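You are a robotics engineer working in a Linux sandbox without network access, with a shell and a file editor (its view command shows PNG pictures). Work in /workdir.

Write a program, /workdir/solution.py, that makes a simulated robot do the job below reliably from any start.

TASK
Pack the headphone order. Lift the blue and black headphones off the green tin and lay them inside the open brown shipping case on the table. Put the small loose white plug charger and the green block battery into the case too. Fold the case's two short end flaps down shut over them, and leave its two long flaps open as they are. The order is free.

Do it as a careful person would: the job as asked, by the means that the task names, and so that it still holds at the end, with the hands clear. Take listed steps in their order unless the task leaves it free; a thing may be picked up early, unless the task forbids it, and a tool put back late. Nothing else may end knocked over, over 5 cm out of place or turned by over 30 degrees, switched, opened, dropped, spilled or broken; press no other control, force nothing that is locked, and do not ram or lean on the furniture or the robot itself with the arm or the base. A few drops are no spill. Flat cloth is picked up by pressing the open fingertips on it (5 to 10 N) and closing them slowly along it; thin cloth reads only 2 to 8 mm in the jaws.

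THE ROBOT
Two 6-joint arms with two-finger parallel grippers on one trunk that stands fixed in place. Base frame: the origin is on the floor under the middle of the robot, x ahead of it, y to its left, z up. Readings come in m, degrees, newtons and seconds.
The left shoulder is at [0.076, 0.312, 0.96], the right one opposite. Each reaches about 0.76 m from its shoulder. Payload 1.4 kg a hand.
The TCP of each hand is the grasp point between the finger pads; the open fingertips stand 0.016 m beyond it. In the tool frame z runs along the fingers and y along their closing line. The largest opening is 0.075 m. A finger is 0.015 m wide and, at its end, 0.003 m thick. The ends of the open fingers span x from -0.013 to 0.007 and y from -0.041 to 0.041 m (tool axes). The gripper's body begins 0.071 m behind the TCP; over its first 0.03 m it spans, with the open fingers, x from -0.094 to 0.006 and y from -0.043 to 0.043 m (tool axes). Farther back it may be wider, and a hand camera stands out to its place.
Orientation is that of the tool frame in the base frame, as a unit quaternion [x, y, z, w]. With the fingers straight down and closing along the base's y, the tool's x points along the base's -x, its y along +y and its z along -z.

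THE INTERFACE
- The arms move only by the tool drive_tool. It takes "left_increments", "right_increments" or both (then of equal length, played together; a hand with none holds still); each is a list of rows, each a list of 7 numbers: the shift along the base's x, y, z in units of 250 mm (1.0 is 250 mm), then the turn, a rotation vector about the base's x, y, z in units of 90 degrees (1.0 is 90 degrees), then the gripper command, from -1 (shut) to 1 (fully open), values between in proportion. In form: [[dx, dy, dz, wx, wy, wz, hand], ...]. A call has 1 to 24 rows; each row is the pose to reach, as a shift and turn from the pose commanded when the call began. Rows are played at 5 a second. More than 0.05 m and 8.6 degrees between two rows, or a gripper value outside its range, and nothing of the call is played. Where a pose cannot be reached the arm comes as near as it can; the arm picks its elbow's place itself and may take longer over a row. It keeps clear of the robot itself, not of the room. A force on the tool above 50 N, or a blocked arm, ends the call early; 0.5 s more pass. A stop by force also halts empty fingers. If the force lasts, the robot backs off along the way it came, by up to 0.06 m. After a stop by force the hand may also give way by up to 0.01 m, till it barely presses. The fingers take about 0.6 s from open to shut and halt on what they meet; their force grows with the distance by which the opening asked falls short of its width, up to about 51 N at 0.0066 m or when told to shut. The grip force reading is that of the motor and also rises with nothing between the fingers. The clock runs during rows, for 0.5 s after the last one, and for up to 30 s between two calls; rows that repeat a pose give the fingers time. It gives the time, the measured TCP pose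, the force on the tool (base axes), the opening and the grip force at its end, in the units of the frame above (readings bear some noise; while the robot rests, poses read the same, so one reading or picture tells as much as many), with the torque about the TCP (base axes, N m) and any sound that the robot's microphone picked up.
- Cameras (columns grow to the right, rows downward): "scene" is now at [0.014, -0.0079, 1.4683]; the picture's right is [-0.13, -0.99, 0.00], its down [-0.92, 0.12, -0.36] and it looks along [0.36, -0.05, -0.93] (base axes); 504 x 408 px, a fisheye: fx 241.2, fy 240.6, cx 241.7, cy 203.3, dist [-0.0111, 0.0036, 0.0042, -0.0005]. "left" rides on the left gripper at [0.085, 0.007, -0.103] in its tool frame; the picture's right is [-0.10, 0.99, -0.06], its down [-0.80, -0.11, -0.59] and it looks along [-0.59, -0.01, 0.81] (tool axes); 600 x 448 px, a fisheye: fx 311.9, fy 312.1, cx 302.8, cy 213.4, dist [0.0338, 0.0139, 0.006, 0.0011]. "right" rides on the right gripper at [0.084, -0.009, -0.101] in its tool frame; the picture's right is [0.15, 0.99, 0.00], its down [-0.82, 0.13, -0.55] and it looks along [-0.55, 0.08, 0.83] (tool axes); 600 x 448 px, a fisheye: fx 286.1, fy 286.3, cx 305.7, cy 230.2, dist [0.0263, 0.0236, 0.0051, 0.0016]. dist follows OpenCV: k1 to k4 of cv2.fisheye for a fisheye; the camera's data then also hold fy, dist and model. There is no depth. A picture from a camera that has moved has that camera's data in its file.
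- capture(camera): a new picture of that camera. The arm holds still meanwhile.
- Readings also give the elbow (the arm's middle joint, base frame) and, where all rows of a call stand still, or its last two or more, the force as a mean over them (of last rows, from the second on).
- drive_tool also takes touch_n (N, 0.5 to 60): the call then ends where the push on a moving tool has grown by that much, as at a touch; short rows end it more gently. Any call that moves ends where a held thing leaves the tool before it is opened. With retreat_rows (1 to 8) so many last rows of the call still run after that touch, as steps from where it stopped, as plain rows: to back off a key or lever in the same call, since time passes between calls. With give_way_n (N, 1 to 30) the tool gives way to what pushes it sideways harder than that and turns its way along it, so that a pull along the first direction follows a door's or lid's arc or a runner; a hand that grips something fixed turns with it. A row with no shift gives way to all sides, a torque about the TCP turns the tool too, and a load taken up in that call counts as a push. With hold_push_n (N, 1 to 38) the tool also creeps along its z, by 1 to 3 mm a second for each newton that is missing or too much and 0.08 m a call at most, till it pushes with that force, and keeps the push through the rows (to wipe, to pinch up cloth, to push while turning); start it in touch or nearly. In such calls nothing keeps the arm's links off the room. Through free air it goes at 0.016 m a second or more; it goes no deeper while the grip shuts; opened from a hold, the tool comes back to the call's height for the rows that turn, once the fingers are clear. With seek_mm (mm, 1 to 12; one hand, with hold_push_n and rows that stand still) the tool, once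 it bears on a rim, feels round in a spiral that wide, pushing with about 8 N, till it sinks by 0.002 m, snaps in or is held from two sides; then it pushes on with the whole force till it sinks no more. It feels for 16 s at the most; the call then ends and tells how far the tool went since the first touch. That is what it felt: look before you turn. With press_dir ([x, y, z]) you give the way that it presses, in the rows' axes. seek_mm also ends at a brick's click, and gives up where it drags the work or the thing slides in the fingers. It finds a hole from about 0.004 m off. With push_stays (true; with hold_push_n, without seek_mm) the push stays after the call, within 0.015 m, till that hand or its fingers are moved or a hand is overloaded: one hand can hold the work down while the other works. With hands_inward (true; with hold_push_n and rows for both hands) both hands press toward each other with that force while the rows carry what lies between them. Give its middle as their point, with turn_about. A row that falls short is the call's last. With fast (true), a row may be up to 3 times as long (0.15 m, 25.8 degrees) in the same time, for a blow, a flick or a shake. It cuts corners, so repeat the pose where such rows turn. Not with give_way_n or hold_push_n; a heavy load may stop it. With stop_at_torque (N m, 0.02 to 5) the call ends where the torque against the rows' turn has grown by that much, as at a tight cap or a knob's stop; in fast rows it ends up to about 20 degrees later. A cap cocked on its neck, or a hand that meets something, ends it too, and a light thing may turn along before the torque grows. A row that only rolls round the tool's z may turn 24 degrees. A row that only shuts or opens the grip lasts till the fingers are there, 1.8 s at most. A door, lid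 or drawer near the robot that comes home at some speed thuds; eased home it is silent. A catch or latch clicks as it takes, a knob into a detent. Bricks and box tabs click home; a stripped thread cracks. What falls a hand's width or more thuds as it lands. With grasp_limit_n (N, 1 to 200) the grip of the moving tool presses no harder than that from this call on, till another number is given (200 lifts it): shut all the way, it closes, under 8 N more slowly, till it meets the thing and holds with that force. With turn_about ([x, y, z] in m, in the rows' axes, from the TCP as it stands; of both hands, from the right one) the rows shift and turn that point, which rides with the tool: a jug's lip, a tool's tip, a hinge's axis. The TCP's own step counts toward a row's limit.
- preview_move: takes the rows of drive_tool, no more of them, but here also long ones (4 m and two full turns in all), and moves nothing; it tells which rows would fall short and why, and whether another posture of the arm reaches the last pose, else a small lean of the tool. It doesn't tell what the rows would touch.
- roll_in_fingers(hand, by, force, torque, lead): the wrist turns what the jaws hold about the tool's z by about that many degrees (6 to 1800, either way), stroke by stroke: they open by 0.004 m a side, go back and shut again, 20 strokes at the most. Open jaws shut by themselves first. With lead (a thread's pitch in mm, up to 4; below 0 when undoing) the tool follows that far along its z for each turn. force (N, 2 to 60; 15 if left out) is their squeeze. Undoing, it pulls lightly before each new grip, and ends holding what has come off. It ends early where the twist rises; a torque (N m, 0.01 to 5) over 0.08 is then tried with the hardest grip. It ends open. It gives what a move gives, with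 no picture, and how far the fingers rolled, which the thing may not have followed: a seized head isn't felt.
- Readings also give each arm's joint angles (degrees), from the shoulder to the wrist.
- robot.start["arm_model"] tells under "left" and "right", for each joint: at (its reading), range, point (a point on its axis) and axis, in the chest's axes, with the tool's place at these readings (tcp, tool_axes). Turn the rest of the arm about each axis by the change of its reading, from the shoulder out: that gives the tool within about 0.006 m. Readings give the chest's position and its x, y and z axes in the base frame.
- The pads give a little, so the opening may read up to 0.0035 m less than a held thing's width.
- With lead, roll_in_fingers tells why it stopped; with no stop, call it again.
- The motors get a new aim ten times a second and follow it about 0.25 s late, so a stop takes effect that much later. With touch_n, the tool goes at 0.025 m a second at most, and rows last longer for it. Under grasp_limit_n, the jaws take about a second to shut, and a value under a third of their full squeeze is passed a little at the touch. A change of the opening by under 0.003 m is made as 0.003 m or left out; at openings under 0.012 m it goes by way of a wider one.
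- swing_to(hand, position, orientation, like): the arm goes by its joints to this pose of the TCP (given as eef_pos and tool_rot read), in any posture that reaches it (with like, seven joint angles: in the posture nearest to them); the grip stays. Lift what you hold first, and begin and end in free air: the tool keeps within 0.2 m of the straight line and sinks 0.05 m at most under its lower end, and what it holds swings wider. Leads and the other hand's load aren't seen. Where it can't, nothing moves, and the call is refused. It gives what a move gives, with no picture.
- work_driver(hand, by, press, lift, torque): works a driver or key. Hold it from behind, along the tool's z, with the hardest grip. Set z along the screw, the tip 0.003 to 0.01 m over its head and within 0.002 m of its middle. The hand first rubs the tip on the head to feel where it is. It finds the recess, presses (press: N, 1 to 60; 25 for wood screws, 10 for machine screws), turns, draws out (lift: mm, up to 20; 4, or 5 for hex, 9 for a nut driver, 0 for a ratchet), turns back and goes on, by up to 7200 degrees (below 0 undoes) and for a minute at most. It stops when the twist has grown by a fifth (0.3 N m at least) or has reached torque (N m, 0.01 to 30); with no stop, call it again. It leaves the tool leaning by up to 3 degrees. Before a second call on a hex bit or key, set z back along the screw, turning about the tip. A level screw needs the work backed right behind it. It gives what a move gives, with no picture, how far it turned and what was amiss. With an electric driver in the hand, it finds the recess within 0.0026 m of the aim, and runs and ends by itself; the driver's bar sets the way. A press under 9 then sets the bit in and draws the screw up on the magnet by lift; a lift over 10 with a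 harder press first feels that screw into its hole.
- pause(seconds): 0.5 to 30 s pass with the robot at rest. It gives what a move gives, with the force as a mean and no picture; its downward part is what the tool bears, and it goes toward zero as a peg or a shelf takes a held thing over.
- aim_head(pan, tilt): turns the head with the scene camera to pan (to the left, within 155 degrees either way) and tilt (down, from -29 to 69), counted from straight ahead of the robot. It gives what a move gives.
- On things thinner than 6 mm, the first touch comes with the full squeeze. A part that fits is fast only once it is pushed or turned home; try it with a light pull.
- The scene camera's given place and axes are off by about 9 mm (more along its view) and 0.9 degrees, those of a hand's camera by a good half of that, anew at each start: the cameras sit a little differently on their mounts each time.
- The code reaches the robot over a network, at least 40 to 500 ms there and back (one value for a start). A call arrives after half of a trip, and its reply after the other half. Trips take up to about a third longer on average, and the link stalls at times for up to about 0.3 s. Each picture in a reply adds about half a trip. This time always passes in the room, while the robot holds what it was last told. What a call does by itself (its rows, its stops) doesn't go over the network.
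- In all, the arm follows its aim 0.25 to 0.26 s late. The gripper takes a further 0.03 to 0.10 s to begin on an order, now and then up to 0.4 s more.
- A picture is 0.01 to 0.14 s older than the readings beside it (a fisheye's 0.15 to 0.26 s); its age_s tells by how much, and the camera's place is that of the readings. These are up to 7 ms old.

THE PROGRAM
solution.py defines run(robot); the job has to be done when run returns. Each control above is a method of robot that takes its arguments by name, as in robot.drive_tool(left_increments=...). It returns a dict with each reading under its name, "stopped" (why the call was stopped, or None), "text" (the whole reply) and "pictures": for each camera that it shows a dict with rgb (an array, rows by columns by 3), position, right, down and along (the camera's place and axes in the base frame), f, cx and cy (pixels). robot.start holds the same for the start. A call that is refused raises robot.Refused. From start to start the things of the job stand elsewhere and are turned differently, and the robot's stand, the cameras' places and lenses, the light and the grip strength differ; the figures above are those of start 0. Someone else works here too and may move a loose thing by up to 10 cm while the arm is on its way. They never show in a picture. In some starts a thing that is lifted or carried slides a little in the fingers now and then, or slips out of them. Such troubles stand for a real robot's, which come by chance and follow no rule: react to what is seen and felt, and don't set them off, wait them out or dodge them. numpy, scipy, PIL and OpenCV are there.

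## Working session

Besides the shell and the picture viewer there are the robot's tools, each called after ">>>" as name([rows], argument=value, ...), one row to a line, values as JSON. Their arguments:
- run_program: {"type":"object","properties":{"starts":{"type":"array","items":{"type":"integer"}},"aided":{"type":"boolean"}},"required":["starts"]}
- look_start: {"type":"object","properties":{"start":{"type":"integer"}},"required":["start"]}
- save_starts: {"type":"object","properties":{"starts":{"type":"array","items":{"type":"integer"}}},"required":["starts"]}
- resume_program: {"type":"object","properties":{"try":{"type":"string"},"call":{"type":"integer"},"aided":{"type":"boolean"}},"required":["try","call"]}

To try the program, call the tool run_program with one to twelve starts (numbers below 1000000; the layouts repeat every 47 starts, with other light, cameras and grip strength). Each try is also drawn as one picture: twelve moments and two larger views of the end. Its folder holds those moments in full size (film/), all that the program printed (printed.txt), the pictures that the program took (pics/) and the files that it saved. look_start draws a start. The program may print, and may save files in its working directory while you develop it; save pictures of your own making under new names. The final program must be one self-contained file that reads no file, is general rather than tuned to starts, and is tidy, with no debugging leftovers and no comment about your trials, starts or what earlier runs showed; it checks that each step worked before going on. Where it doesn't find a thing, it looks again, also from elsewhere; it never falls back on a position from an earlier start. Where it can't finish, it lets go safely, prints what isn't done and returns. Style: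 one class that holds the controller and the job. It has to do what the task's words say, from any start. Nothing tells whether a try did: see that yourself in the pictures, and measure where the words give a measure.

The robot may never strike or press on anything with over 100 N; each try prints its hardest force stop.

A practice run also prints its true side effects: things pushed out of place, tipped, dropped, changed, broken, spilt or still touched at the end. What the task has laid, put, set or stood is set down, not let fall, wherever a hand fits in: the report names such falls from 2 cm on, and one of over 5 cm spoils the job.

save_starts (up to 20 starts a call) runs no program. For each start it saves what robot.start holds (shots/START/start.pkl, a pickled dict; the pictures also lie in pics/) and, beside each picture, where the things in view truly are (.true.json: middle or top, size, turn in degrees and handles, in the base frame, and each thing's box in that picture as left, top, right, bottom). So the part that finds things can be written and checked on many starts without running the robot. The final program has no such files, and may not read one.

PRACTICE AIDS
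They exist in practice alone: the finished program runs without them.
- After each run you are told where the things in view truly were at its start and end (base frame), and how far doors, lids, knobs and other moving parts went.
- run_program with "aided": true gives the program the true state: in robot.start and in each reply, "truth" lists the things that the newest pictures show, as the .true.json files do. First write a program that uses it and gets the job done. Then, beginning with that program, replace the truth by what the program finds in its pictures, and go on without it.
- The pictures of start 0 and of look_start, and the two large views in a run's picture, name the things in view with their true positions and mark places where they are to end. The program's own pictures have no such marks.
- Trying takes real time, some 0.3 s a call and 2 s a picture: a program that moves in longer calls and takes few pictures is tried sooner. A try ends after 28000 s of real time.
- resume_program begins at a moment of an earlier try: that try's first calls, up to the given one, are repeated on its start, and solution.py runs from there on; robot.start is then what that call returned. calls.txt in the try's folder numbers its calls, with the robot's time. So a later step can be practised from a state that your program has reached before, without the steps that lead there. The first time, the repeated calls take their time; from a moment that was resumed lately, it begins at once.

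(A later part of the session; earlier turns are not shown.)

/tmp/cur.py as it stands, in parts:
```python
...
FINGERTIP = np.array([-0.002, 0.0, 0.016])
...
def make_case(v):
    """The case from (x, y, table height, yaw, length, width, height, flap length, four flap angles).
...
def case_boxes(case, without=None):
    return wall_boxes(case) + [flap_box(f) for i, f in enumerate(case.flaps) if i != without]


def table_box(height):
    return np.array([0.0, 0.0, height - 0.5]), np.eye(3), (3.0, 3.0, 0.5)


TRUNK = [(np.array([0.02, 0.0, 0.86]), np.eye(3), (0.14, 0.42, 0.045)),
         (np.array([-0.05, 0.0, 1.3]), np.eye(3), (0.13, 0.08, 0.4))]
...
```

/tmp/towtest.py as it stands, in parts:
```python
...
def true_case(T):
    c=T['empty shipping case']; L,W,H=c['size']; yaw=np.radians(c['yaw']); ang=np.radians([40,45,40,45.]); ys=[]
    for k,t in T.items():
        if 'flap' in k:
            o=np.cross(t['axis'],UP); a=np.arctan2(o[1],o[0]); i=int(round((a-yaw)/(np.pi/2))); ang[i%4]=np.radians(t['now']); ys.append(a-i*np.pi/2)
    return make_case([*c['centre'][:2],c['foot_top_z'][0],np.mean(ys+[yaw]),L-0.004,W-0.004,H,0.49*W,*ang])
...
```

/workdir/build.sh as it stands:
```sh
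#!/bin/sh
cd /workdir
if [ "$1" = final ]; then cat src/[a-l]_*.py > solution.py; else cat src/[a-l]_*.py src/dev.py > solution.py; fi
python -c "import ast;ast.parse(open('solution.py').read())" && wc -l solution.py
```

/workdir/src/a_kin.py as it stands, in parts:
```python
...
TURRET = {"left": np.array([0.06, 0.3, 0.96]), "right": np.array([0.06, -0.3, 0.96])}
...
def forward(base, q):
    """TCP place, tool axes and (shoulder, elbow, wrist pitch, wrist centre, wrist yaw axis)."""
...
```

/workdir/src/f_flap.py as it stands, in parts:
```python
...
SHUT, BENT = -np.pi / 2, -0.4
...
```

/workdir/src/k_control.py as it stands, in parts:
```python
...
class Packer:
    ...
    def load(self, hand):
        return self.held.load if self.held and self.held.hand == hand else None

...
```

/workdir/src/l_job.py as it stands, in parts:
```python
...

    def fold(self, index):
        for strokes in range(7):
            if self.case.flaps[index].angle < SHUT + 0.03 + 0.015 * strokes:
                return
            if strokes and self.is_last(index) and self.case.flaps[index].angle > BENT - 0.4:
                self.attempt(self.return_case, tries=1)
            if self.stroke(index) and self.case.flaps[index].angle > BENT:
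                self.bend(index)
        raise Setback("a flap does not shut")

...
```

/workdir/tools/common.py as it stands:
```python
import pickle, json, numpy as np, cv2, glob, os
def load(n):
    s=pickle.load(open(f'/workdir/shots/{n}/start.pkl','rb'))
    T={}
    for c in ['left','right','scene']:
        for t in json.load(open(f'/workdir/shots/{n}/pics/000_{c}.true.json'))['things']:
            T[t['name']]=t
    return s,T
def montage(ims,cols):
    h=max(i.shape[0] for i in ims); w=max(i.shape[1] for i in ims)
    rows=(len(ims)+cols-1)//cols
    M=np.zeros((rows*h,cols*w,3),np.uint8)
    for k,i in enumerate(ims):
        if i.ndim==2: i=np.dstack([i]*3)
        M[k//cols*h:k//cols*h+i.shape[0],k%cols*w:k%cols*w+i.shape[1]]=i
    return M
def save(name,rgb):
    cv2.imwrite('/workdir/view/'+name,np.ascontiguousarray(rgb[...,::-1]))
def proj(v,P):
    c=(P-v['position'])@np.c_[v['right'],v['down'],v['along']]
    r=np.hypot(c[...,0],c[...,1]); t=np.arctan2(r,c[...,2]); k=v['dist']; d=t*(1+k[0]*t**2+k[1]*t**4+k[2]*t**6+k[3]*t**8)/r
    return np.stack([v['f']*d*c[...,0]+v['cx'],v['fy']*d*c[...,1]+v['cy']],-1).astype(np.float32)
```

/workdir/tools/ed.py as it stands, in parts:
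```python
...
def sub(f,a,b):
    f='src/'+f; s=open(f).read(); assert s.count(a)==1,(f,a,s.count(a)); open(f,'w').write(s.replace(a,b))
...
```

```bash
cd /workdir; cat src/f_flap.py; cat src/dev.py
```

```text
# ---------------------------------------------------------------- planning the folding of a flap
SHUT, BENT = -np.pi / 2, -0.4
TOW_OPENING = 0.045


def pushing(base, flap, u, boxes):
    """Postures in which the shut fingers bear on a flap's outside, and their costs.

    A sample holds the fingertip's place along and away from the hinge, the tool's pitch, yaw and roll.
    A standing flap is pushed near its end, where it takes the least force, so that the case stays put.
    """
    outside = np.cross(flap.side, flap.up)
    tip = flap.hinge + u[:, :1] * flap.side + u[:, 1:2] * flap.up
    R = tool_toward(base, tip, u[:, 2:])
    finger = hand_balls(0.0)[:FINGERS]
    local = (tip[:, None] - flap.hinge + (finger[:, :3] - FINGERTIP) @ np.swapaxes(R, 1, 2)) @ flap_box(flap)[1]
    beside = np.hypot(np.maximum(np.abs(local[..., 0]) - flap.half, 0), np.maximum(local[..., 1] - flap.length, 0))
    thick = np.sqrt(np.maximum(finger[:, 3] ** 2 - beside ** 2, 0))
    lift = np.where(beside < finger[:, 3] + 0.003, thick + CARD - local[..., 2], 0).max(1)
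    q, cost, near, middles, radii = pose_arm(base, tip + lift[:, None] * outside - R @ FINGERTIP, R, 0.0)
    upright = np.cos(min(flap.angle, 0)) ** 2
    cost += crowding(flap.half - np.abs(u[:, 0]), 0.032) + (lift / 0.04) ** 2
    cost += crowding(flap.length - np.hypot(u[:, 1], lift), 0.034 - 0.013 * upright)
    cost += crowding(u[:, 1] - 0.01, 0.07) + 1.5 * upright * np.maximum(flap.length / u[:, 1] - 1.15, 0)
    rest = box_distance(middles[:, FINGERS:], [flap_box(flap)]) - radii[FINGERS:]
    cost[near] += crowding((box_distance(middles, boxes) - radii).min(1), 0.03) + crowding(rest.min(1), 0.03)
    return q, cost


def plan_stroke(base, case, index, boxes):
    """Postures that push a flap from just outside of where it stands toward shut, as far as they can follow it.

    Their cost is the worst one till the flap stands upright or has got well on.
    """
    def cost_of(u, angle):
        return pushing(base, with_flap(case, index, angle).flaps[index], u, boxes)

    rng, flap = np.random.default_rng(0), case.flaps[index]
    angles = np.linspace(flap.angle + 0.15, SHUT - 0.22, int((flap.angle - SHUT) / 0.14) + 4)
    low, high = np.array([[-flap.half, 0.03, 1.5, -1.3, -2.0], [flap.half, flap.length, 3.7, 1.3, 2.0]])
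    u = evolve(lambda x: cost_of(x, angles[0])[1], rng.uniform(low, high, (5000, 5)), low, high)[0][None]
    ways, costs, total = np.zeros((1, 0, 6)), np.zeros((1, 0)), np.zeros(1)
    for angle in angles:
        q, cost = cost_of(u, angle)
        keep = varied_best(u, total + cost, low, high, 40)
        parent = np.r_[keep, rng.choice(keep, 1000)]
        noise = rng.normal(0, 0.04, (len(parent), 5)) * (rng.random((len(parent), 5)) < 0.6)
        noise[:len(keep)] = 0
        ways, costs = np.concatenate([ways, q[:, None]], 1)[parent], np.c_[costs, cost][parent]
        u, total = u[parent] + noise * (high - low), (total + cost)[parent] + 2 * norm(noise)
    count = np.argmax(np.r_[costs[0], np.inf] > np.clip(costs[0, :3].max() + 1, 3, 6))
    cost = costs[0, angles > min(flap.angle - 0.6, 0)].max() + 0.02 * min(costs[0].max(), 10)
    return Rec(way=ways[0, :count], angles=angles[:count], cost=cost + HOPELESS * (count < 3))


def towing(base, cases, index, angle, u, boxes):
    """Postures that turn a flap toward an angle while the case goes through some places, and their worst cost.

    A sample holds the grip's place along and away from the hinge, the tool's turn in the flap's
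    plane, which way round the hand is, and the flap's last angle.
    """
    postures, worst = [], 0
    for part, case in zip(np.linspace(0, 1, len(cases)), cases):
        flap = case.flaps[index]
        swing = turn(part * (u[:, 4:] - flap.angle) * flap.side)
        y = np.where(u[:, 3:4] < 0, -1, 1) * np.cross(flap.side, flap.up)
        z = np.sin(u[:, 2:3]) * flap.side - np.cos(u[:, 2:3]) * flap.up
        p = flap.hinge + (swing @ (u[:, :1] * flap.side + u[:, 1:2] * flap.up)[..., None])[..., 0]
        q, cost, near, middles, radii = pose_arm(base, p, swing @ np.stack([np.cross(y, z), y, z], -1), TOW_OPENING)
        rest = box_distance(flap.hinge + (middles[:, FINGERS:] - flap.hinge) @ swing[near], [flap_box(flap)])
        cost[near] += crowding((box_distance(middles, boxes + case_boxes(case, index)) - radii).min(1), 0.03)
        cost[near] += crowding((rest - radii[FINGERS:]).min(1), 0.03)
        postures.append(q)
        worst = np.maximum(worst, cost)
    inset = np.minimum(flap.half - np.abs(u[:, 0]), flap.length - u[:, 1])
    effort = 0.3 * (u[:, 4] - angle) ** 2 + 0.3 * (u[:, 0] / flap.half) ** 2
    return np.stack(postures, 1), worst + crowding(inset, 0.045) + effort


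def slid(case, goal):
    """The case at a goal (x, y, table height, yaw)."""
    return make_case(np.r_[goal, case.v[4:]])


def case_track(case, goal, count):
    return [slid(case, place) for place in np.linspace(case.v[:4], goal, count)]


def remoteness(move):
    """About how far a move (x, y, height, yaw) takes the case's walls."""
    return norm(move * np.array([1, 1, 0, 0.13]))


def plan_tow(base, case, index, goal, boxes, angle=None):
    """Postures that slide the case to a goal by a flap, which stays about as it is or is bent toward an angle."""
    def held(u, steps):
        return towing(base, case_track(case, goal, steps), index, angle if bend else flap.angle, u, boxes)

    flap, bend = case.flaps[index], angle is not None
    least, most = (max(angle, -1.0), max(angle + 0.01, BENT - 0.15)) if bend else (min(flap.angle, -0.2), 0.9)
    low, high = np.array([[-flap.half, 0.03, -1.9, -1, least], [flap.half, flap.length, 1.9, 1, most]])
    u = np.random.default_rng(0).uniform(low, high, (3000, 5))
    best, cost = evolve(lambda x: held(x, 3 + bend)[1], u, low, high, 5)
    return Rec(way=held(best[None], 12)[0][0], cost=cost / (1 + bend), angle=best[4])


def tow_goals(case, home, table, boxes, farther=0.0, suits=None):
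    """Well spread, suitable places that the case can be slid to, touching nothing and hardly farther back than home."""
    def depth(goal):
        return (case_edges(slid(case, goal), 2)[0].reshape(4, 7, 2, 3)[:, 4] @ table.axes[:, 0]).max()

    def gap(goal):
        return box_distance(np.vstack([case_edges(c)[0] for c in case_track(case, goal, 4)]), boxes).min()

    samples, shortest = (3000, 1.0) if suits else (600, 0.3)
    moves = np.random.default_rng(0).uniform([-0.16, -0.14, 0, -0.5], [farther, 0.14, 0, 0.5], (samples, 4))
    goals = home + np.c_[moves[:, :3] @ table.axes.T * np.linspace(shortest, 1, samples)[:, None], moves[:, 3]]
    deepest, least_gap = depth(home) + farther + 0.012, min(gap(case.v[:4]) - 0.003, 0.025)
    goals = [goal for goal in goals[over_table(table, goals[:, :3]) > 0.085]
             if (not suits or suits(slid(case, goal))) and depth(goal) < deepest and gap(goal) > least_gap]
    chosen = [case.v[:4]]
    for _ in goals[:18]:
        chosen.append(max(goals, key=lambda goal: remoteness(goal - chosen).min()))
    return chosen[1:]


# ---------------------------------------------------------------- ways out of tight places
WITHDRAW_SHIFTS = np.array([[x, y, z] for x in (-12, -4, 0, 4, 12) for y in (-12, -4, 0, 4, 12) for z in (3, 12)]) / 1e3
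WITHDRAW_TURNS = np.vstack([np.zeros(3), np.eye(3), -np.eye(3), CORNERS[::2] * [1, 1, 0]]) * 0.05


def withdraw(base, q, opening, boxes, load, height):
    """Postures from a tight place out into free air, with all of the hand and its load above a height."""
    shifts = np.repeat(WITHDRAW_SHIFTS, len(WITHDRAW_TURNS), 0)
    turns = np.tile(WITHDRAW_TURNS, (len(WITHDRAW_SHIFTS), 1))
    effort = 0.25 * norm(shifts[:, :2]) - 0.3 * shifts[:, 2] + 0.015 * norm(turns)
    way, start = [q], forward(base, q)[0]
    for _ in range(30):
        p, R, _ = forward(base, way[-1])
        q, room = inverse(base, p + shifts, turn(turns) @ R)
        usable = np.flatnonzero(room >= min(room.max(), 0))
        middles, radii = arm_balls(base, q[usable], opening, load)
        gap = box_distance(middles, boxes) - radii
        pressure = 0.008 * np.log(np.exp(-gap / 0.008).sum(1) + np.exp(-5))
        best = np.argmin(pressure + effort[usable])
        way.append(q[usable[best]])
        if gap[best].min() > 0.04 and (middles[best, :, 2] - radii).min() > height and norm(p - start) > 0.05:
            break
    return np.array(way)


import pickle, time, traceback
np.set_printoptions(precision=3,suppress=True,linewidth=200,legacy='1.25')
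def true_case(T):
    c=T['empty shipping case']; L,W,H=c['size']; yaw=np.radians(c['yaw']); ang=np.radians([40,45,40,45.]); ys=[]
    for k,t in T.items():
        if 'flap' in k:
            o=np.cross(t['axis'],UP); a=np.arctan2(o[1],o[0]); i=int(round((a-yaw)/(np.pi/2))); ang[i%4]=np.radians(t['now']); ys.append(a-i*np.pi/2)
    return make_case([*c['centre'][:2],c['foot_top_z'][0],np.mean(ys+[yaw]),L-0.004,W-0.004,H,0.49*W,*ang])
def true_things(T):
    o={}
    if 'headphones' in T:
        t=T['headphones']; s=t['size'][1]/0.168; o['headphones']=make_headphones([*t['centre'][:2],t['centre'][2]-0.0325*s,np.radians(t['yaw']+90),s])
    if 'plug charger' in T:
        t=T['plug charger']; L,W,H=t['size']; y=np.radians(t['yaw']); c=np.array(t['centre'])-heading(y)*0.15*L
        o['charger']=make_block('charger',[*c[:2],t['foot_top_z'][0],y,0.7*L,W,H])
    if 'block battery' in T:
        t=T['block battery']; o['battery']=make_block('battery',[*t['centre'][:2],t['foot_top_z'][0],np.radians(t['yaw']),*t['size']])
    return o
class Spy:
    """Wraps the robot: logs calls and keeps the truth."""
    def __init__(s,robot):
        s.r=robot; s.start=robot.start; s.Refused=robot.Refused; s.T={}; s.log=open('log.txt','w'); s.n=0; s.note(robot.start)
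    def say(s,*a): print(*a,file=s.log,flush=True)
    def note(s,r):
        t=r.get('truth')
        if t:
            for x in (t['things'] if isinstance(t,dict) else t): s.T[x['name']]=x
    def __getattr__(s,name):
        def call(**kw):
            r=getattr(s.r,name)(**kw); s.n+=1; s.note(r)
            if name=='drive_tool':
                h='left' if 'left_increments' in kw else 'right'
                extra=[l for l in r['text'].split('\n') if not l.startswith(('left_','right_','chest','head pan','t:')) and 'allow a turn' not in l]
                s.say('   #%d'%s.n,h,len(kw[h+'_increments']),'t',r['t'],r[h+'_eef_pos'],'F',r[h+'_contact_force'],'open',r[h+'_opening'],r[h+'_grasp_force'],r['stopped'] or '',extra or '')
            elif name=='capture': s.say('   #%d'%s.n,'capture',kw['camera'])
            return r
        return call
def brief(x):
    if isinstance(x,Rec): return '{'+' '.join(f'{k}={brief(getattr(x,k))}' for k in ('name','hand','index','cost','taken','u','v','quality','stance','close','camera') if hasattr(x,k))+'}'
    if isinstance(x,np.ndarray): return str(x) if x.size<=40 and x.ndim==1 else f'<{x.shape}>'
    if isinstance(x,float): return '%.3f'%x
    if isinstance(x,(list,tuple)): return '('+', '.join(brief(y) for y in x)+')' if len(x)<5 else f'<{len(x)}>'
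    return str(x)
def traced(cls,skip=('strain','read_pose','opening','base','posture','read_joints','viewpoint','look_from','play','obstacles','airspace','mount_of','surroundings','follow','use','park','load','room','past_fingers','transfer','holds','check_hold','is_packed','way_out','back_off','move_case','attempt','refit_case','is_last','route')):
    def wrap(name,f):
        def g(self,*a,**k):
            say=self.robot.say; t0=time.process_time(); say('>',name,*map(brief,a))
            try: r=f(self,*a,**k)
            except Setback as e: say('!',name,e); raise
            if name=='photograph':
                self.robot.views.append({k:v for k,v in vars(r).items() if k in('lens','rgb','p','R','camera','read','q')}|{'free':r.free.astype(np.uint8),'cast':np.log((r.rgb[0,0]+4.0)/r.colour[0,0]),'case':self.case and self.case.v,'n':self.robot.n,'T':dict(self.robot.T),'cal':dict(self.calibration)})
            elif r is not None: say('<',name,brief(r),'%.1fs'%(time.process_time()-t0))
            return r
        return g
    for name,f in list(vars(cls).items()):
        if callable(f) and not name.startswith('_') and name not in skip: setattr(cls,name,wrap(name,f))
def case_error(case,tc):
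    d=case.v-tc.v; fl=round(d[3]/np.pi)%2; d[3]=(d[3]+np.pi/2)%np.pi-np.pi/2; d[8:]=np.roll(case.v[8:],2*fl)-tc.v[8:]
    return (d[:3]*1000).round(),np.degrees(d[3]).round(1),(d[4:8]*1000).round(),np.degrees(d[8:]).round()

def run(robot):
    global find_thing, fit_thing
    r=Spy(robot); r.views=[]; traced(Packer); s=Packer(r); ft=find_thing; fi=fit_thing
    def find_thing(*a):
        t=ft(*a); r.say('  found',brief(t)); return t
    def fit_thing(*a):
        t=fi(*a)
        if a[5][3]<1: r.say('  last look',brief(t))
        return t
    global plan_shift; ps=plan_shift
    def plan_shift(*a):
        t=ps(*a); r.say('  shift',brief(t)); return t
    J=[]; pl=s.play; sg=s.set_grip; fo=s.follow; goal={}
    def play(hand,joints,**k):
        a=(s.aim[hand],s.read_joints(hand))
        try: pl(hand,joints,**k)
        finally: J.append((r.n,hand,*a,np.array(joints),s.read_joints(hand),s.state[hand+'_contact_force'],s.held and s.held.thing.name))
    def follow(hand,way,speed):
        goal[hand]=way[-1]; fo(hand,way,speed)
        r.say('      off',(np.subtract(*forward(TURRET[hand],[s.posture(hand),way[-1]])[0])*1000).round())
    s.play,s.follow=play,follow
    try: s.run()
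    except Exception: print(traceback.format_exc())
    import resource; r.say('cpu',time.process_time(),'MB',resource.getrusage(resource.RUSAGE_SELF).ru_maxrss/1024)
    pickle.dump(J,open('joints.pkl','wb')); pickle.dump(r.views,open('views.pkl','wb'))
```

```bash
cd /workdir; grep -n "" runs/044_start118/log.txt | sed -n '690,910p' | grep -E "stroke|fold|#|return_case|out_of" | grep -v capture | cut -c1-180
```

```text
690:   #182 left 8 t 419.4 [0.4315, -0.0883, 0.9618] F [3.7, -6.0, 1.6] open 0.0749 0.0  
696:> fold 2
697:> stroke 2
698:> best_stroke {v=[ 0.459 -0.084  0.709  1.481  0.28   0.225  0.102  0.113  0.888  0.789  0.876  0.835]} 2
699:< best_stroke {hand=right cost=0.090} 0.6s
701:   #185 left 24 t 428.3 [0.2141, 0.5066, 1.1775] F [3.9, 0.9, 5.3] open 0.0749 0.1  
702:   #186 left 6 t 430.3 [0.106, 0.464, 1.1911] F [2.3, -0.3, 1.2] open 0.0749 0.1  
705:   #187 right 3 t 436.3 [0.1068, -0.4589, 1.1864] F [0.5, 0.3, 1.5] open 0.0 0.1  
708:   #188 right 17 t 440.6 [0.352, -0.3732, 0.9131] F [-1.0, 0.8, 2.2] open 0.0 0.1  
714:   #191 right 4 t 444.0 [0.3555, -0.3565, 0.8901] F [-1.0, 0.2, 1.3] open 0.0 0.0  
718:   #192 right 5 t 445.9 [0.3652, -0.3201, 0.8671] F [2.2, -4.1, -3.3] open 0.0 0.1  
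720:   #193 right 6 t 448.0 [0.3678, -0.2917, 0.9004] F [-1.4, -0.2, -1.5] open 0.0 0.1  
726:   #196 right 5 t 451.7 [0.3722, -0.2539, 0.9186] F [-0.4, -1.2, -1.4] open 0.0 0.1  
732:   #199 right 5 t 455.4 [0.3767, -0.2134, 0.9211] F [-2.9, 0.9, 0.0] open 0.0 0.0  
738:   #202 right 6 t 459.3 [0.3825, -0.1779, 0.9064] F [-0.6, -1.2, 1.5] open 0.0 0.0  
744:   #205 right 8 t 463.6 [0.3935, -0.1573, 0.8714] F [2.8, -1.2, -1.2] open 0.0 0.2  
746:   #206 right 10 t 466.4 [0.3938, -0.1425, 0.8352] F [0.9, -0.3, -2.5] open 0.0 0.1  
748:   #207 right 12 t 469.6 [0.3973, -0.139, 0.8308] F [2.1, -2.8, 6.0] open 0.0 0.1  
750:   #208 right 6 t 471.7 [0.3965, -0.1423, 0.8359] F [6.6, 0.2, -2.9] open 0.0 0.0  
753:   #209 right 9 t 474.4 [0.3936, -0.1422, 0.9015] F [3.1, 0.6, -2.8] open 0.0 0.0  
756:   #210 right 16 t 478.5 [0.1051, -0.4598, 1.1828] F [2.3, 0.5, -4.5] open 0.0 0.1  
760:< stroke False 1.5s
761:> return_case
762:> out_of_place
763:< out_of_place 0.002 0.0s
764:> fold 0
765:> stroke 0
766:> best_stroke {v=[ 0.459 -0.085  0.709  1.481  0.28   0.225  0.102  0.113  0.884  0.786 -1.532  0.857]} 0
767:< best_stroke {hand=left cost=0.088} 0.5s
769:   #213 left 3 t 486.9 [0.1075, 0.462, 1.1895] F [0.3, -0.2, -0.3] open 0.0 0.1  
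772:   #214 left 21 t 491.9 [0.564, 0.2137, 0.9099] F [1.9, -0.1, -0.3] open 0.0 0.1  
778:   #217 left 4 t 495.4 [0.5589, 0.1894, 0.8865] F [-0.9, 1.5, 2.6] open 0.0 0.0  
781:   #218 left 1 t 496.5 [0.5566, 0.1863, 0.8772] F [1.5, 0.6, -1.1] open 0.0 0.0  
784:   #219 left 5 t 498.3 [0.5452, 0.1497, 0.8608] F [0.5, 1.2, 2.2] open 0.0 0.0  
786:   #220 left 5 t 500.1 [0.54, 0.1263, 0.8793] F [1.5, 0.1, -4.7] open 0.0 0.0  
792:   #223 left 6 t 504.0 [0.5392, 0.089, 0.8977] F [-0.8, 0.9, -1.4] open 0.0 0.1  
798:   #226 left 5 t 507.7 [0.5382, 0.0491, 0.9089] F [-4.4, 2.1, 2.3] open 0.0 0.1  
804:   #229 left 5 t 511.3 [0.5356, 0.0128, 0.8939] F [-4.4, 1.6, 1.9] open 0.0 0.1  
810:   #232 left 8 t 515.6 [0.5385, -0.0097, 0.8716] F [-5.2, 1.5, 1.6] open 0.0 0.1  
812:   #233 left 12 t 518.8 [0.5327, -0.0251, 0.839] F [-0.5, 0.3, 1.0] open 0.0 0.0  
814:   #234 left 13 t 522.2 [0.5342, -0.0282, 0.831] F [0.7, 0.1, 4.4] open 0.0 0.0  
816:   #235 left 6 t 524.2 [0.5345, -0.0292, 0.8316] F [5.3, -1.7, 0.0] open 0.0 0.1  
819:   #236 left 9 t 526.9 [0.5292, -0.0284, 0.8868] F [-2.2, 1.0, -2.2] open 0.0 0.1  
822:   #237 left 24 t 532.5 [0.1071, 0.465, 1.1915] F [1.1, -1.1, -1.8] open 0.0 0.0  
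826:< stroke False 1.4s
827:> stroke 0
828:> best_stroke {v=[ 0.461 -0.089  0.709  1.47   0.28   0.225  0.102  0.113 -1.486  0.794 -1.558  0.873]} 0
829:< best_stroke {hand=right cost=0.047} 0.2s
832:   #240 right 20 t 539.6 [0.3879, -0.0263, 0.9209] F [-0.7, -1.1, 0.3] open 0.0 0.0  
838:   #243 right 4 t 543.0 [0.3906, -0.0232, 0.8898] F [-0.3, -0.9, 1.7] open 0.0 0.1  
841:   #244 right 1 t 544.0 [0.3902, -0.0241, 0.8863] F [-0.2, -0.2, 1.0] open 0.0 0.1  
844:   #245 right 4 t 545.7 [0.3907, -0.0231, 0.8516] F [-0.9, 1.0, 2.4] open 0.0 0.1  
846:   #246 right 18 t 550.1 [0.4259, -0.0301, 0.8283] F [-3.4, 0.6, 7.5] open 0.0 0.2  
848:   #247 right 6 t 552.1 [0.4172, -0.0287, 0.8303] F [5.5, 4.3, -0.3] open 0.0 0.0  
851:   #248 right 9 t 554.7 [0.4161, -0.0318, 0.8893] F [-0.9, -0.1, -2.4] open 0.0 0.0  
854:   #249 right 21 t 559.8 [0.1071, -0.4598, 1.186] F [3.5, 0.0, -1.3] open 0.0 0.1  
858:< stroke False 0.7s
859:> stroke 0
860:> best_stroke {v=[ 0.47  -0.089  0.709  1.46   0.28   0.225  0.102  0.113 -1.479  0.79  -1.551  0.873]} 0
861:< best_stroke {hand=right cost=0.033} 0.2s
864:   #252 right 20 t 566.9 [0.397, -0.0272, 0.9232] F [-6.2, -4.8, -1.4] open 0.0 0.1  
870:   #255 right 4 t 570.3 [0.3997, -0.0238, 0.8913] F [0.1, 0.4, 1.7] open 0.0 0.1  
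873:   #256 right 1 t 571.4 [0.3998, -0.0253, 0.885] F [1.7, -0.4, 2.2] open 0.0 0.1  
876:   #257 right 4 t 573.0 [0.3999, -0.024, 0.8513] F [0.9, 0.8, 1.2] open 0.0 0.1  
878:   #258 right 16 t 577.0 [0.4372, -0.0278, 0.8285] F [-4.7, -1.6, 7.8] open 0.0 0.6  
880:   #259 right 5 t 578.8 [0.427, -0.0293, 0.8303] F [6.2, 5.3, 0.4] open 0.0 0.0  
883:   #260 right 10 t 581.6 [0.4259, -0.0324, 0.8889] F [3.9, 2.0, -1.2] open 0.0 0.1  
886:   #261 right 21 t 587.2 [0.1066, -0.4592, 1.1875] F [2.6, -0.1, 1.0] open 0.0 0.1  
890:< stroke False 0.7s
891:> stroke 0
892:> best_stroke {v=[ 0.481 -0.092  0.709  1.462  0.28   0.225  0.102  0.113 -1.469  0.792 -1.54   0.86 ]} 0
893:< best_stroke {hand=left cost=0.097} 0.2s
896:   #264 left 22 t 594.7 [0.4133, -0.0093, 0.9282] F [-0.9, -0.5, 0.4] open 0.0 0.0  
902:   #267 left 5 t 598.3 [0.4155, -0.0122, 0.8969] F [0.7, 0.7, 2.0] open 0.0 0.1  
905:   #268 left 1 t 599.3 [0.4131, -0.0123, 0.8874] F [-7.9, 6.1, -1.5] open 0.0 0.0  
908:   #269 left 5 t 601.1 [0.4139, -0.0144, 0.8546] F [0.0, 0.1, 1.4] open 0.0 0.1  
910:   #270 left 19 t 605.8 [0.4441, -0.0254, 0.831] F [0.1, -0.7, 6.9] open 0.0 0.0  
```

View /workdir/runs/044_start118/film.png

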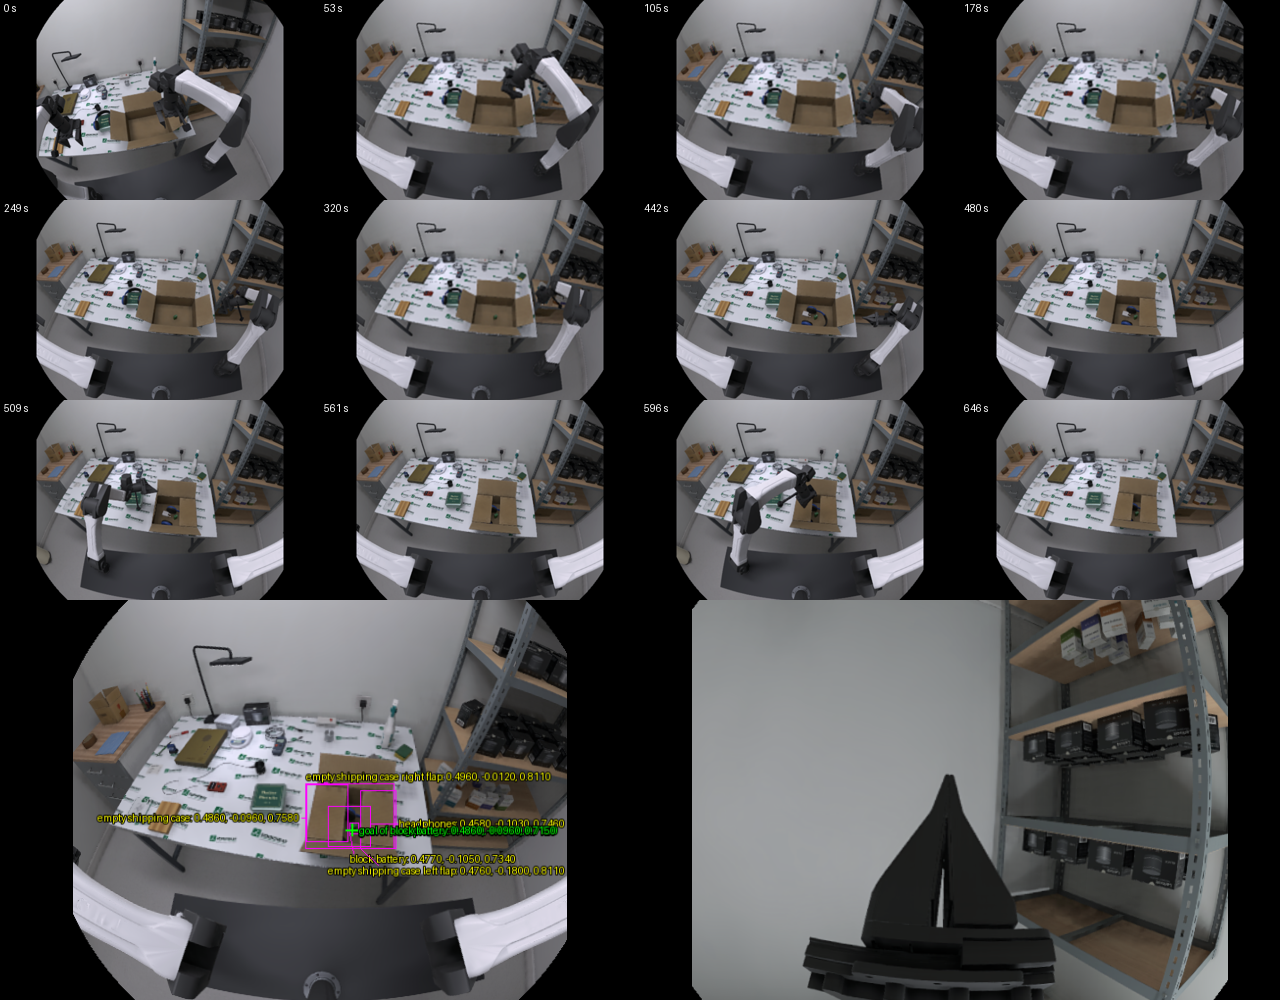

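```bash
cd /workdir/tools; cat t_fl.py; for r in 040 041 042 043 044; do python t_fl.py $r 2>&1 | cut -c1-200; done | tail -70
```

```text
from lib import *
D=pickle.load(open(f'/workdir/runs/{sys.argv[1]}/views.pkl','rb')); last=None
for d in D:
    c=true_case(d['T']); s=(np.degrees(c.v[8:]).round().astype(int).tolist(),(c.v[:2]*200).round().astype(int).tolist(),int(np.degrees(c.v[3]).round()))
    if s!=last: print(d['n'],d['camera'],s[0],c.v[:2],s[2])
    last=s
Traceback (most recent call last):
  File "/workdir/tools/t_fl.py", line 2, in <module>
    D=pickle.load(open(f'/workdir/runs/{sys.argv[1]}/views.pkl','rb')); last=None
                  ~~~~^^^^^^^^^^^^^^^^^^^^^^^^^^^^^^^^^^^^^^^^^^^^^^^
FileNotFoundError: [Errno 2] No such file or directory: '/workdir/runs/040/views.pkl'
Traceback (most recent call last):
  File "/workdir/tools/t_fl.py", line 2, in <module>
    D=pickle.load(open(f'/workdir/runs/{sys.argv[1]}/views.pkl','rb')); last=None
                  ~~~~^^^^^^^^^^^^^^^^^^^^^^^^^^^^^^^^^^^^^^^^^^^^^^^
FileNotFoundError: [Errno 2] No such file or directory: '/workdir/runs/041/views.pkl'
Traceback (most recent call last):
  File "/workdir/tools/t_fl.py", line 2, in <module>
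    D=pickle.load(open(f'/workdir/runs/{sys.argv[1]}/views.pkl','rb')); last=None
                  ~~~~^^^^^^^^^^^^^^^^^^^^^^^^^^^^^^^^^^^^^^^^^^^^^^^
FileNotFoundError: [Errno 2] No such file or directory: '/workdir/runs/042/views.pkl'
Traceback (most recent call last):
  File "/workdir/tools/t_fl.py", line 2, in <module>
    D=pickle.load(open(f'/workdir/runs/{sys.argv[1]}/views.pkl','rb')); last=None
                  ~~~~^^^^^^^^^^^^^^^^^^^^^^^^^^^^^^^^^^^^^^^^^^^^^^^
FileNotFoundError: [Errno 2] No such file or directory: '/workdir/runs/043/views.pkl'
Traceback (most recent call last):
  File "/workdir/tools/t_fl.py", line 2, in <module>
    D=pickle.load(open(f'/workdir/runs/{sys.argv[1]}/views.pkl','rb')); last=None
                  ~~~~^^^^^^^^^^^^^^^^^^^^^^^^^^^^^^^^^^^^^^^^^^^^^^^
FileNotFoundError: [Errno 2] No such file or directory: '/workdir/runs/044/views.pkl'
```

```bash
cd /workdir/tools; cat > t_st.py <<'EOF'
from lib import *
import glob,re
for d in sorted(glob.glob('/workdir/runs/0[34]*_start*')):
    try: L=open(d+'/log.txt').read().split('\n'); D={v['n']:v for v in pickle.load(open(d+'/views.pkl','rb'))}
    except Exception: continue
    if not any(v['T'] for v in D.values()): continue
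    out=[];n=0;cur=None
    for l in L:
        m=re.match(r'\s+#(\d+) capture scene',l)
        if m: n=int(m[1])
        m=re.match(r'> stroke (\d)',l)
        if m: cur=int(m[1]); first=True
        m=re.match(r'> best_stroke \{v=\[(.*)\]\} (\d)',l)
        if m and first:
            first=False; v=np.array(m[1].split(),float); tc=true_case(D[n]['T']); fl=round((v[3]-tc.v[3])/np.pi)%2
            e,t=np.degrees(v[8+cur]),np.degrees(np.roll(tc.v[8:],2*fl)[cur])
            if e<-60: out.append('%d: est %.0f true %.0f'%(cur,e,t))
    if out: print(d[14:],out)
EOF
python t_st.py
```

```text
030_start205 ['0: est -85 true -86']
030_start79 ['2: est -86 true -90', '2: est -86 true -90', '0: est -86 true -90', '0: est -86 true -90']
030_start80 ['0: est -84 true -88']
030_start82 ['2: est -87 true -90']
030_start83 ['2: est -87 true -90']
032_start162 ['0: est -80 true -79']
040_start138 ['2: est -87 true -90']
040_start209 ['0: est -81 true -83']
043_start105 ['0: est -87 true -90']
044_start111 ['2: est -81 true -82']
044_start116 ['0: est -87 true -90']
044_start118 ['0: est -85 true -90', '0: est -85 true -90', '0: est -84 true -90', '0: est -84 true -90']
```

```bash
cd /workdir; cp -r src src_bak_044; python - <<'EOF'
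exec(open('/workdir/tools/ed.py').read())
import inspect
print(open('/workdir/tools/ed.py').read())
EOF
```

```text
import os; os.chdir('/workdir')
def sub(f,a,b):
    f='src/'+f; s=open(f).read(); assert s.count(a)==1,(f,a,s.count(a)); open(f,'w').write(s.replace(a,b))
def between(f,a,b,new):
    f='src/'+f; s=open(f).read(); i=s.index(a); k=s.index(b,i) if b else len(s); open(f,'w').write(s[:i]+new+s[k:])
```

```bash
cd /workdir; python - <<'EOF'
exec(open('/workdir/tools/ed.py').read())
sub('l_job.py','''    def fold(self, index):
        for strokes in range(7):
            if self.case.flaps[index].angle < SHUT + 0.03 + 0.015 * strokes:
                return
''','''    def fold(self, index):
        """Strokes a flap till it looks shut, or nearly so and pressing it once more takes it no farther."""
        gape = np.inf
        for strokes in range(7):
            before, gape = gape, self.case.flaps[index].angle - SHUT
            if gape < 0.045 or gape < 0.13 and before - gape < 0.03:
                return
''')
sub('f_flap.py','''        noise = rng.normal(0, 0.04, (len(parent), 5)) * (rng.random((len(parent), 5)) < 0.6)
''','''        sliding = 0.04 if angle > SHUT + 0.1 else 0.01
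        noise = rng.normal(0, sliding, (len(parent), 5)) * (rng.random((len(parent), 5)) < 0.6)
''')
EOF
./build.sh; ls tools; cat tools/lib.py
```

```text
2200 solution.py
common.py
ed.py
kin0.py
lg.sh
lib.py
mk_carry.py
mkdata.py
sm.sh
t.py
t_46.py
t_ba.py
t_bat.py
t_batt.py
t_bend.py
t_c3.py
t_cal.py
t_cal2.py
t_cal3.py
t_carry.py
t_carry2.py
t_carry3.py
t_case.py
t_ce.py
t_chg.py
t_chg2.py
t_crops.py
t_cue.py
t_edge205.py
t_err.py
t_find.py
t_fit.py
t_fl.py
t_flap.py
t_gap.py
t_grips.py
t_hang.py
t_hp.py
t_hp2.py
t_lag.py
t_last.py
t_lay.py
t_long.py
t_long2.py
t_moved.py
t_mv2.py
t_mv3.py
t_ok.py
t_plan.py
t_pose.py
t_rank.py
t_scan.py
t_scan2.py
t_search.py
t_show.py
t_st.py
t_strokes.py
t_th.py
t_tj.py
t_tmp.py
t_tow.py
t_tows.py
t_track.py
train.py
truecam.py
tw.sh
import sys,os,time; sys.path.insert(0,'/workdir/tools')
os.environ['OPENBLAS_NUM_THREADS']='1'
from common import *
for f in sorted(glob.glob('/workdir/src/[a-j]_*.py'))+['/workdir/src/probe_base.py']:
    exec(compile(open(f).read(),f,'exec'))
np.set_printoptions(precision=3,suppress=True,linewidth=200,legacy='1.25')
def getviews(run):
    V,T=pickle.load(open(f'/workdir/runs/{run}/views.pkl','rb')); out=[]
    for v in V:
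        w=read_picture(v); w.camera=v['cam']; w.tag=v['tag']; w.st=v['st']
        if w.camera!='scene':
            w.tcp=np.array(w.st[w.camera+'_eef_pos']); w.tool=Rotation.from_quat(w.st[w.camera+'_tool_rot']).as_matrix()
            w.opening=w.st[w.camera+'_opening']
        out.append(w)
    return out,T
def prep(V):
    for cam in set(v.camera for v in V):
        vs=[v for v in V if v.camera==cam]; cs=np.array([colour_cast(v.rgb) for v in vs]); w=cs[:,0]-cs[:,2]
        cast=np.median(cs[w<w.min()+0.12],0)
        for v in vs:
            develop(v,cast); v.slack=np.zeros(6); v.read=Rec(lens=v.lens,p=v.p,R=v.R)
            if cam=='scene': v.free=free_sight(v.lens)
            else:
                v.mount=Rec(lens=v.lens,p=v.tool.T@(v.p-v.tcp),R=v.tool.T@v.R); v.free=free_sight(v.lens,v.mount,v.opening,14); v.read=v.mount; v.q=inverse(TURRET[cam],v.tcp,v.tool)[0]
def draw(v,case=None,m=None,k=1):
    im=(v.rgb*(0.6+0.4*v.free[...,None])).astype(np.uint8)
    if k!=1: im=cv2.resize(im,None,fx=k,fy=k,interpolation=cv2.INTER_CUBIC)
    if case is not None:
        i,px,t,n,o,_=visible_edges(v,case)
        for p,oo in zip(px,o): cv2.circle(im,tuple(np.int32(np.round((p+.5)*k-.5))),1,(255,0,0) if oo else (0,0,255),-1)
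    if m is not None:
        for p in m.pixels: cv2.circle(im,tuple(np.int32(np.round((p+.5)*k-.5))),1,(0,255,0),-1)
    return im
def calviews(n):
    V,T=getviews(f'006_start{n}'); prep(V); cv,cal,ps=pickle.load(open(f'/workdir/runs/006_start{n}/ba.pkl','rb'))
    for v,(p,R,s) in zip(V,ps):
        v.p,v.R,v.slack=p,R,s
        if v.camera!='scene': v.free=free_sight(v.lens,shifted(v.read,cal[v.camera][9:]),v.opening,6)
    tc=true_case(T); fl=round((cv[3]-tc.yaw)/np.pi)%2; cv[8:]=np.roll(tc.v[8:],2*fl)
    return V,T,make_case(cv),cal
def crop(v,P,r,size=150,pts=None,img=None):
    c=project(v,np.array(P)); k=size/2/(r*v.lens.f[0]/norm(P-v.p))
    im=cv2.warpAffine(v.rgb if img is None else img,np.array([[k,0,size/2-k*c[0]],[0,k,size/2-k*c[1]]]),(size,size),flags=cv2.INTER_CUBIC)
    if pts is not None:
        for p in (project(v,pts)-c)*k+size/2: cv2.circle(im,tuple(np.int32(np.round(p))),1,(255,0,0),-1)
    return im
def sees(v,case,P): return sample(v.free,project(v,np.array([P])))[0]>0.9 and not hidden(v.p,np.array([P]),case_boxes(case))[0]
def true_things(T):
    o={}
    if 'headphones' in T:
        t=T['headphones']; s=t['size'][1]/0.168; o['headphones']=make_headphones([*t['centre'][:2],t['centre'][2]-0.0325*s,np.radians(t['yaw']+90),s])
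    if 'plug charger' in T:
        t=T['plug charger']; L,W,H=t['size']; y=np.radians(t['yaw']); c=np.array(t['centre'])-heading(y)*0.15*L
        o['charger']=make_block('charger',[*c[:2],t['foot_top_z'][0],y,0.7*L,W,H])
    if 'block battery' in T:
        t=T['block battery']; o['battery']=make_block('battery',[*t['centre'][:2],t['foot_top_z'][0],np.radians(t['yaw']),*t['size']])
    return o

def runviews(run,upto=1e9):
    out=[]
    for d in pickle.load(open(f'/workdir/runs/{run}/views.pkl','rb')):
        if d["n"]>upto: break
        v=Rec(**d); v.free=v.free.astype(np.float32); develop(v,v.cast); v.slack=np.zeros(6); out.append(v)
        if v.case is not None: v.case=make_case(v.case)
    return out
```

```bash
cd /workdir/tools; cat > t_st2.py <<'EOF'
from lib import *
import re
new=plan_stroke
g=dict(globals()); exec(open('/workdir/src_bak_044/f_flap.py').read(),g); old=g['plan_stroke']
rows=[]
for d in sorted(glob.glob('/workdir/runs/04[234]_start*')):
    for m in re.finditer(r'> best_stroke \{v=\[(.*)\]\} (\d)\n< best_stroke \{hand=(\w+) cost=([\d.]+)\}.*\n(?:.*\n){0,12}> approach',open(d+'/log.txt').read()):
        c=make_case(np.array(m[1].split(),float)); i=int(m[2]); b=TURRET[m[3]]; boxes=TRUNK+[table_box(c.table+0.03)]+case_boxes(c,i); r=[]
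        for f in (old,new):
            p=f(b,c,i,boxes); P,R,_=forward(b,p.way); tip=P+R@FINGERTIP; s=tip@c.flaps[i].side; k=p.angles<SHUT+0.1
            r+=[p.cost,np.degrees(p.angles[-1]),1000*np.ptp(s[k]) if k.any() else -1]
        rows.append(r); print(d[14:],np.degrees(c.flaps[i].angle).round(),np.round(r,2))
EOF
python t_st2.py
```

```text
042_start124 21.0 [   3.95 -102.61    0.      3.95 -102.61    3.98]
042_start124 21.0 [  0.32 -77.88  -1.     0.32 -69.63  -1.  ]
042_start124 47.0 [   0.05 -102.61    0.      0.05 -102.61    0.  ]
042_start138 14.0 [  1.66 -16.31  -1.     1.66 -16.31  -1.  ]
042_start138 15.0 [  0.26 -63.13  -1.     0.34 -47.34  -1.  ]
042_start138 -60.0 [   0.09 -102.61   14.72    0.11 -102.61    4.15]
042_start138 25.0 [   0.02 -102.61    0.      0.02 -102.61    0.  ]
042_start93 37.0 [   1.12 -102.61    2.39    1.12 -102.61    9.08]
042_start93 36.0 [   0.24 -102.61    0.      0.24 -102.61    0.  ]
042_start93 18.0 [   0.03 -102.61    0.      0.04 -102.61    2.84]
043_start101 60.0 [   0.13 -102.61    0.63    0.14 -102.61    0.18]
043_start101 -56.0 [   0.11 -102.61    0.      0.1  -102.61    1.54]
043_start101 35.0 [   0.09 -102.61    0.06    0.09 -102.61    0.  ]Traceback (most recent call last):
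  File "/workdir/tools/t_st2.py", line 11, in <module>
    r+=[p.cost,np.degrees(p.angles[-1]),1000*np.ptp(s[k]) if k.any() else -1]
                          ~~~~~~~~^^^^
IndexError: index -1 is out of bounds for axis 0 with size 0
```

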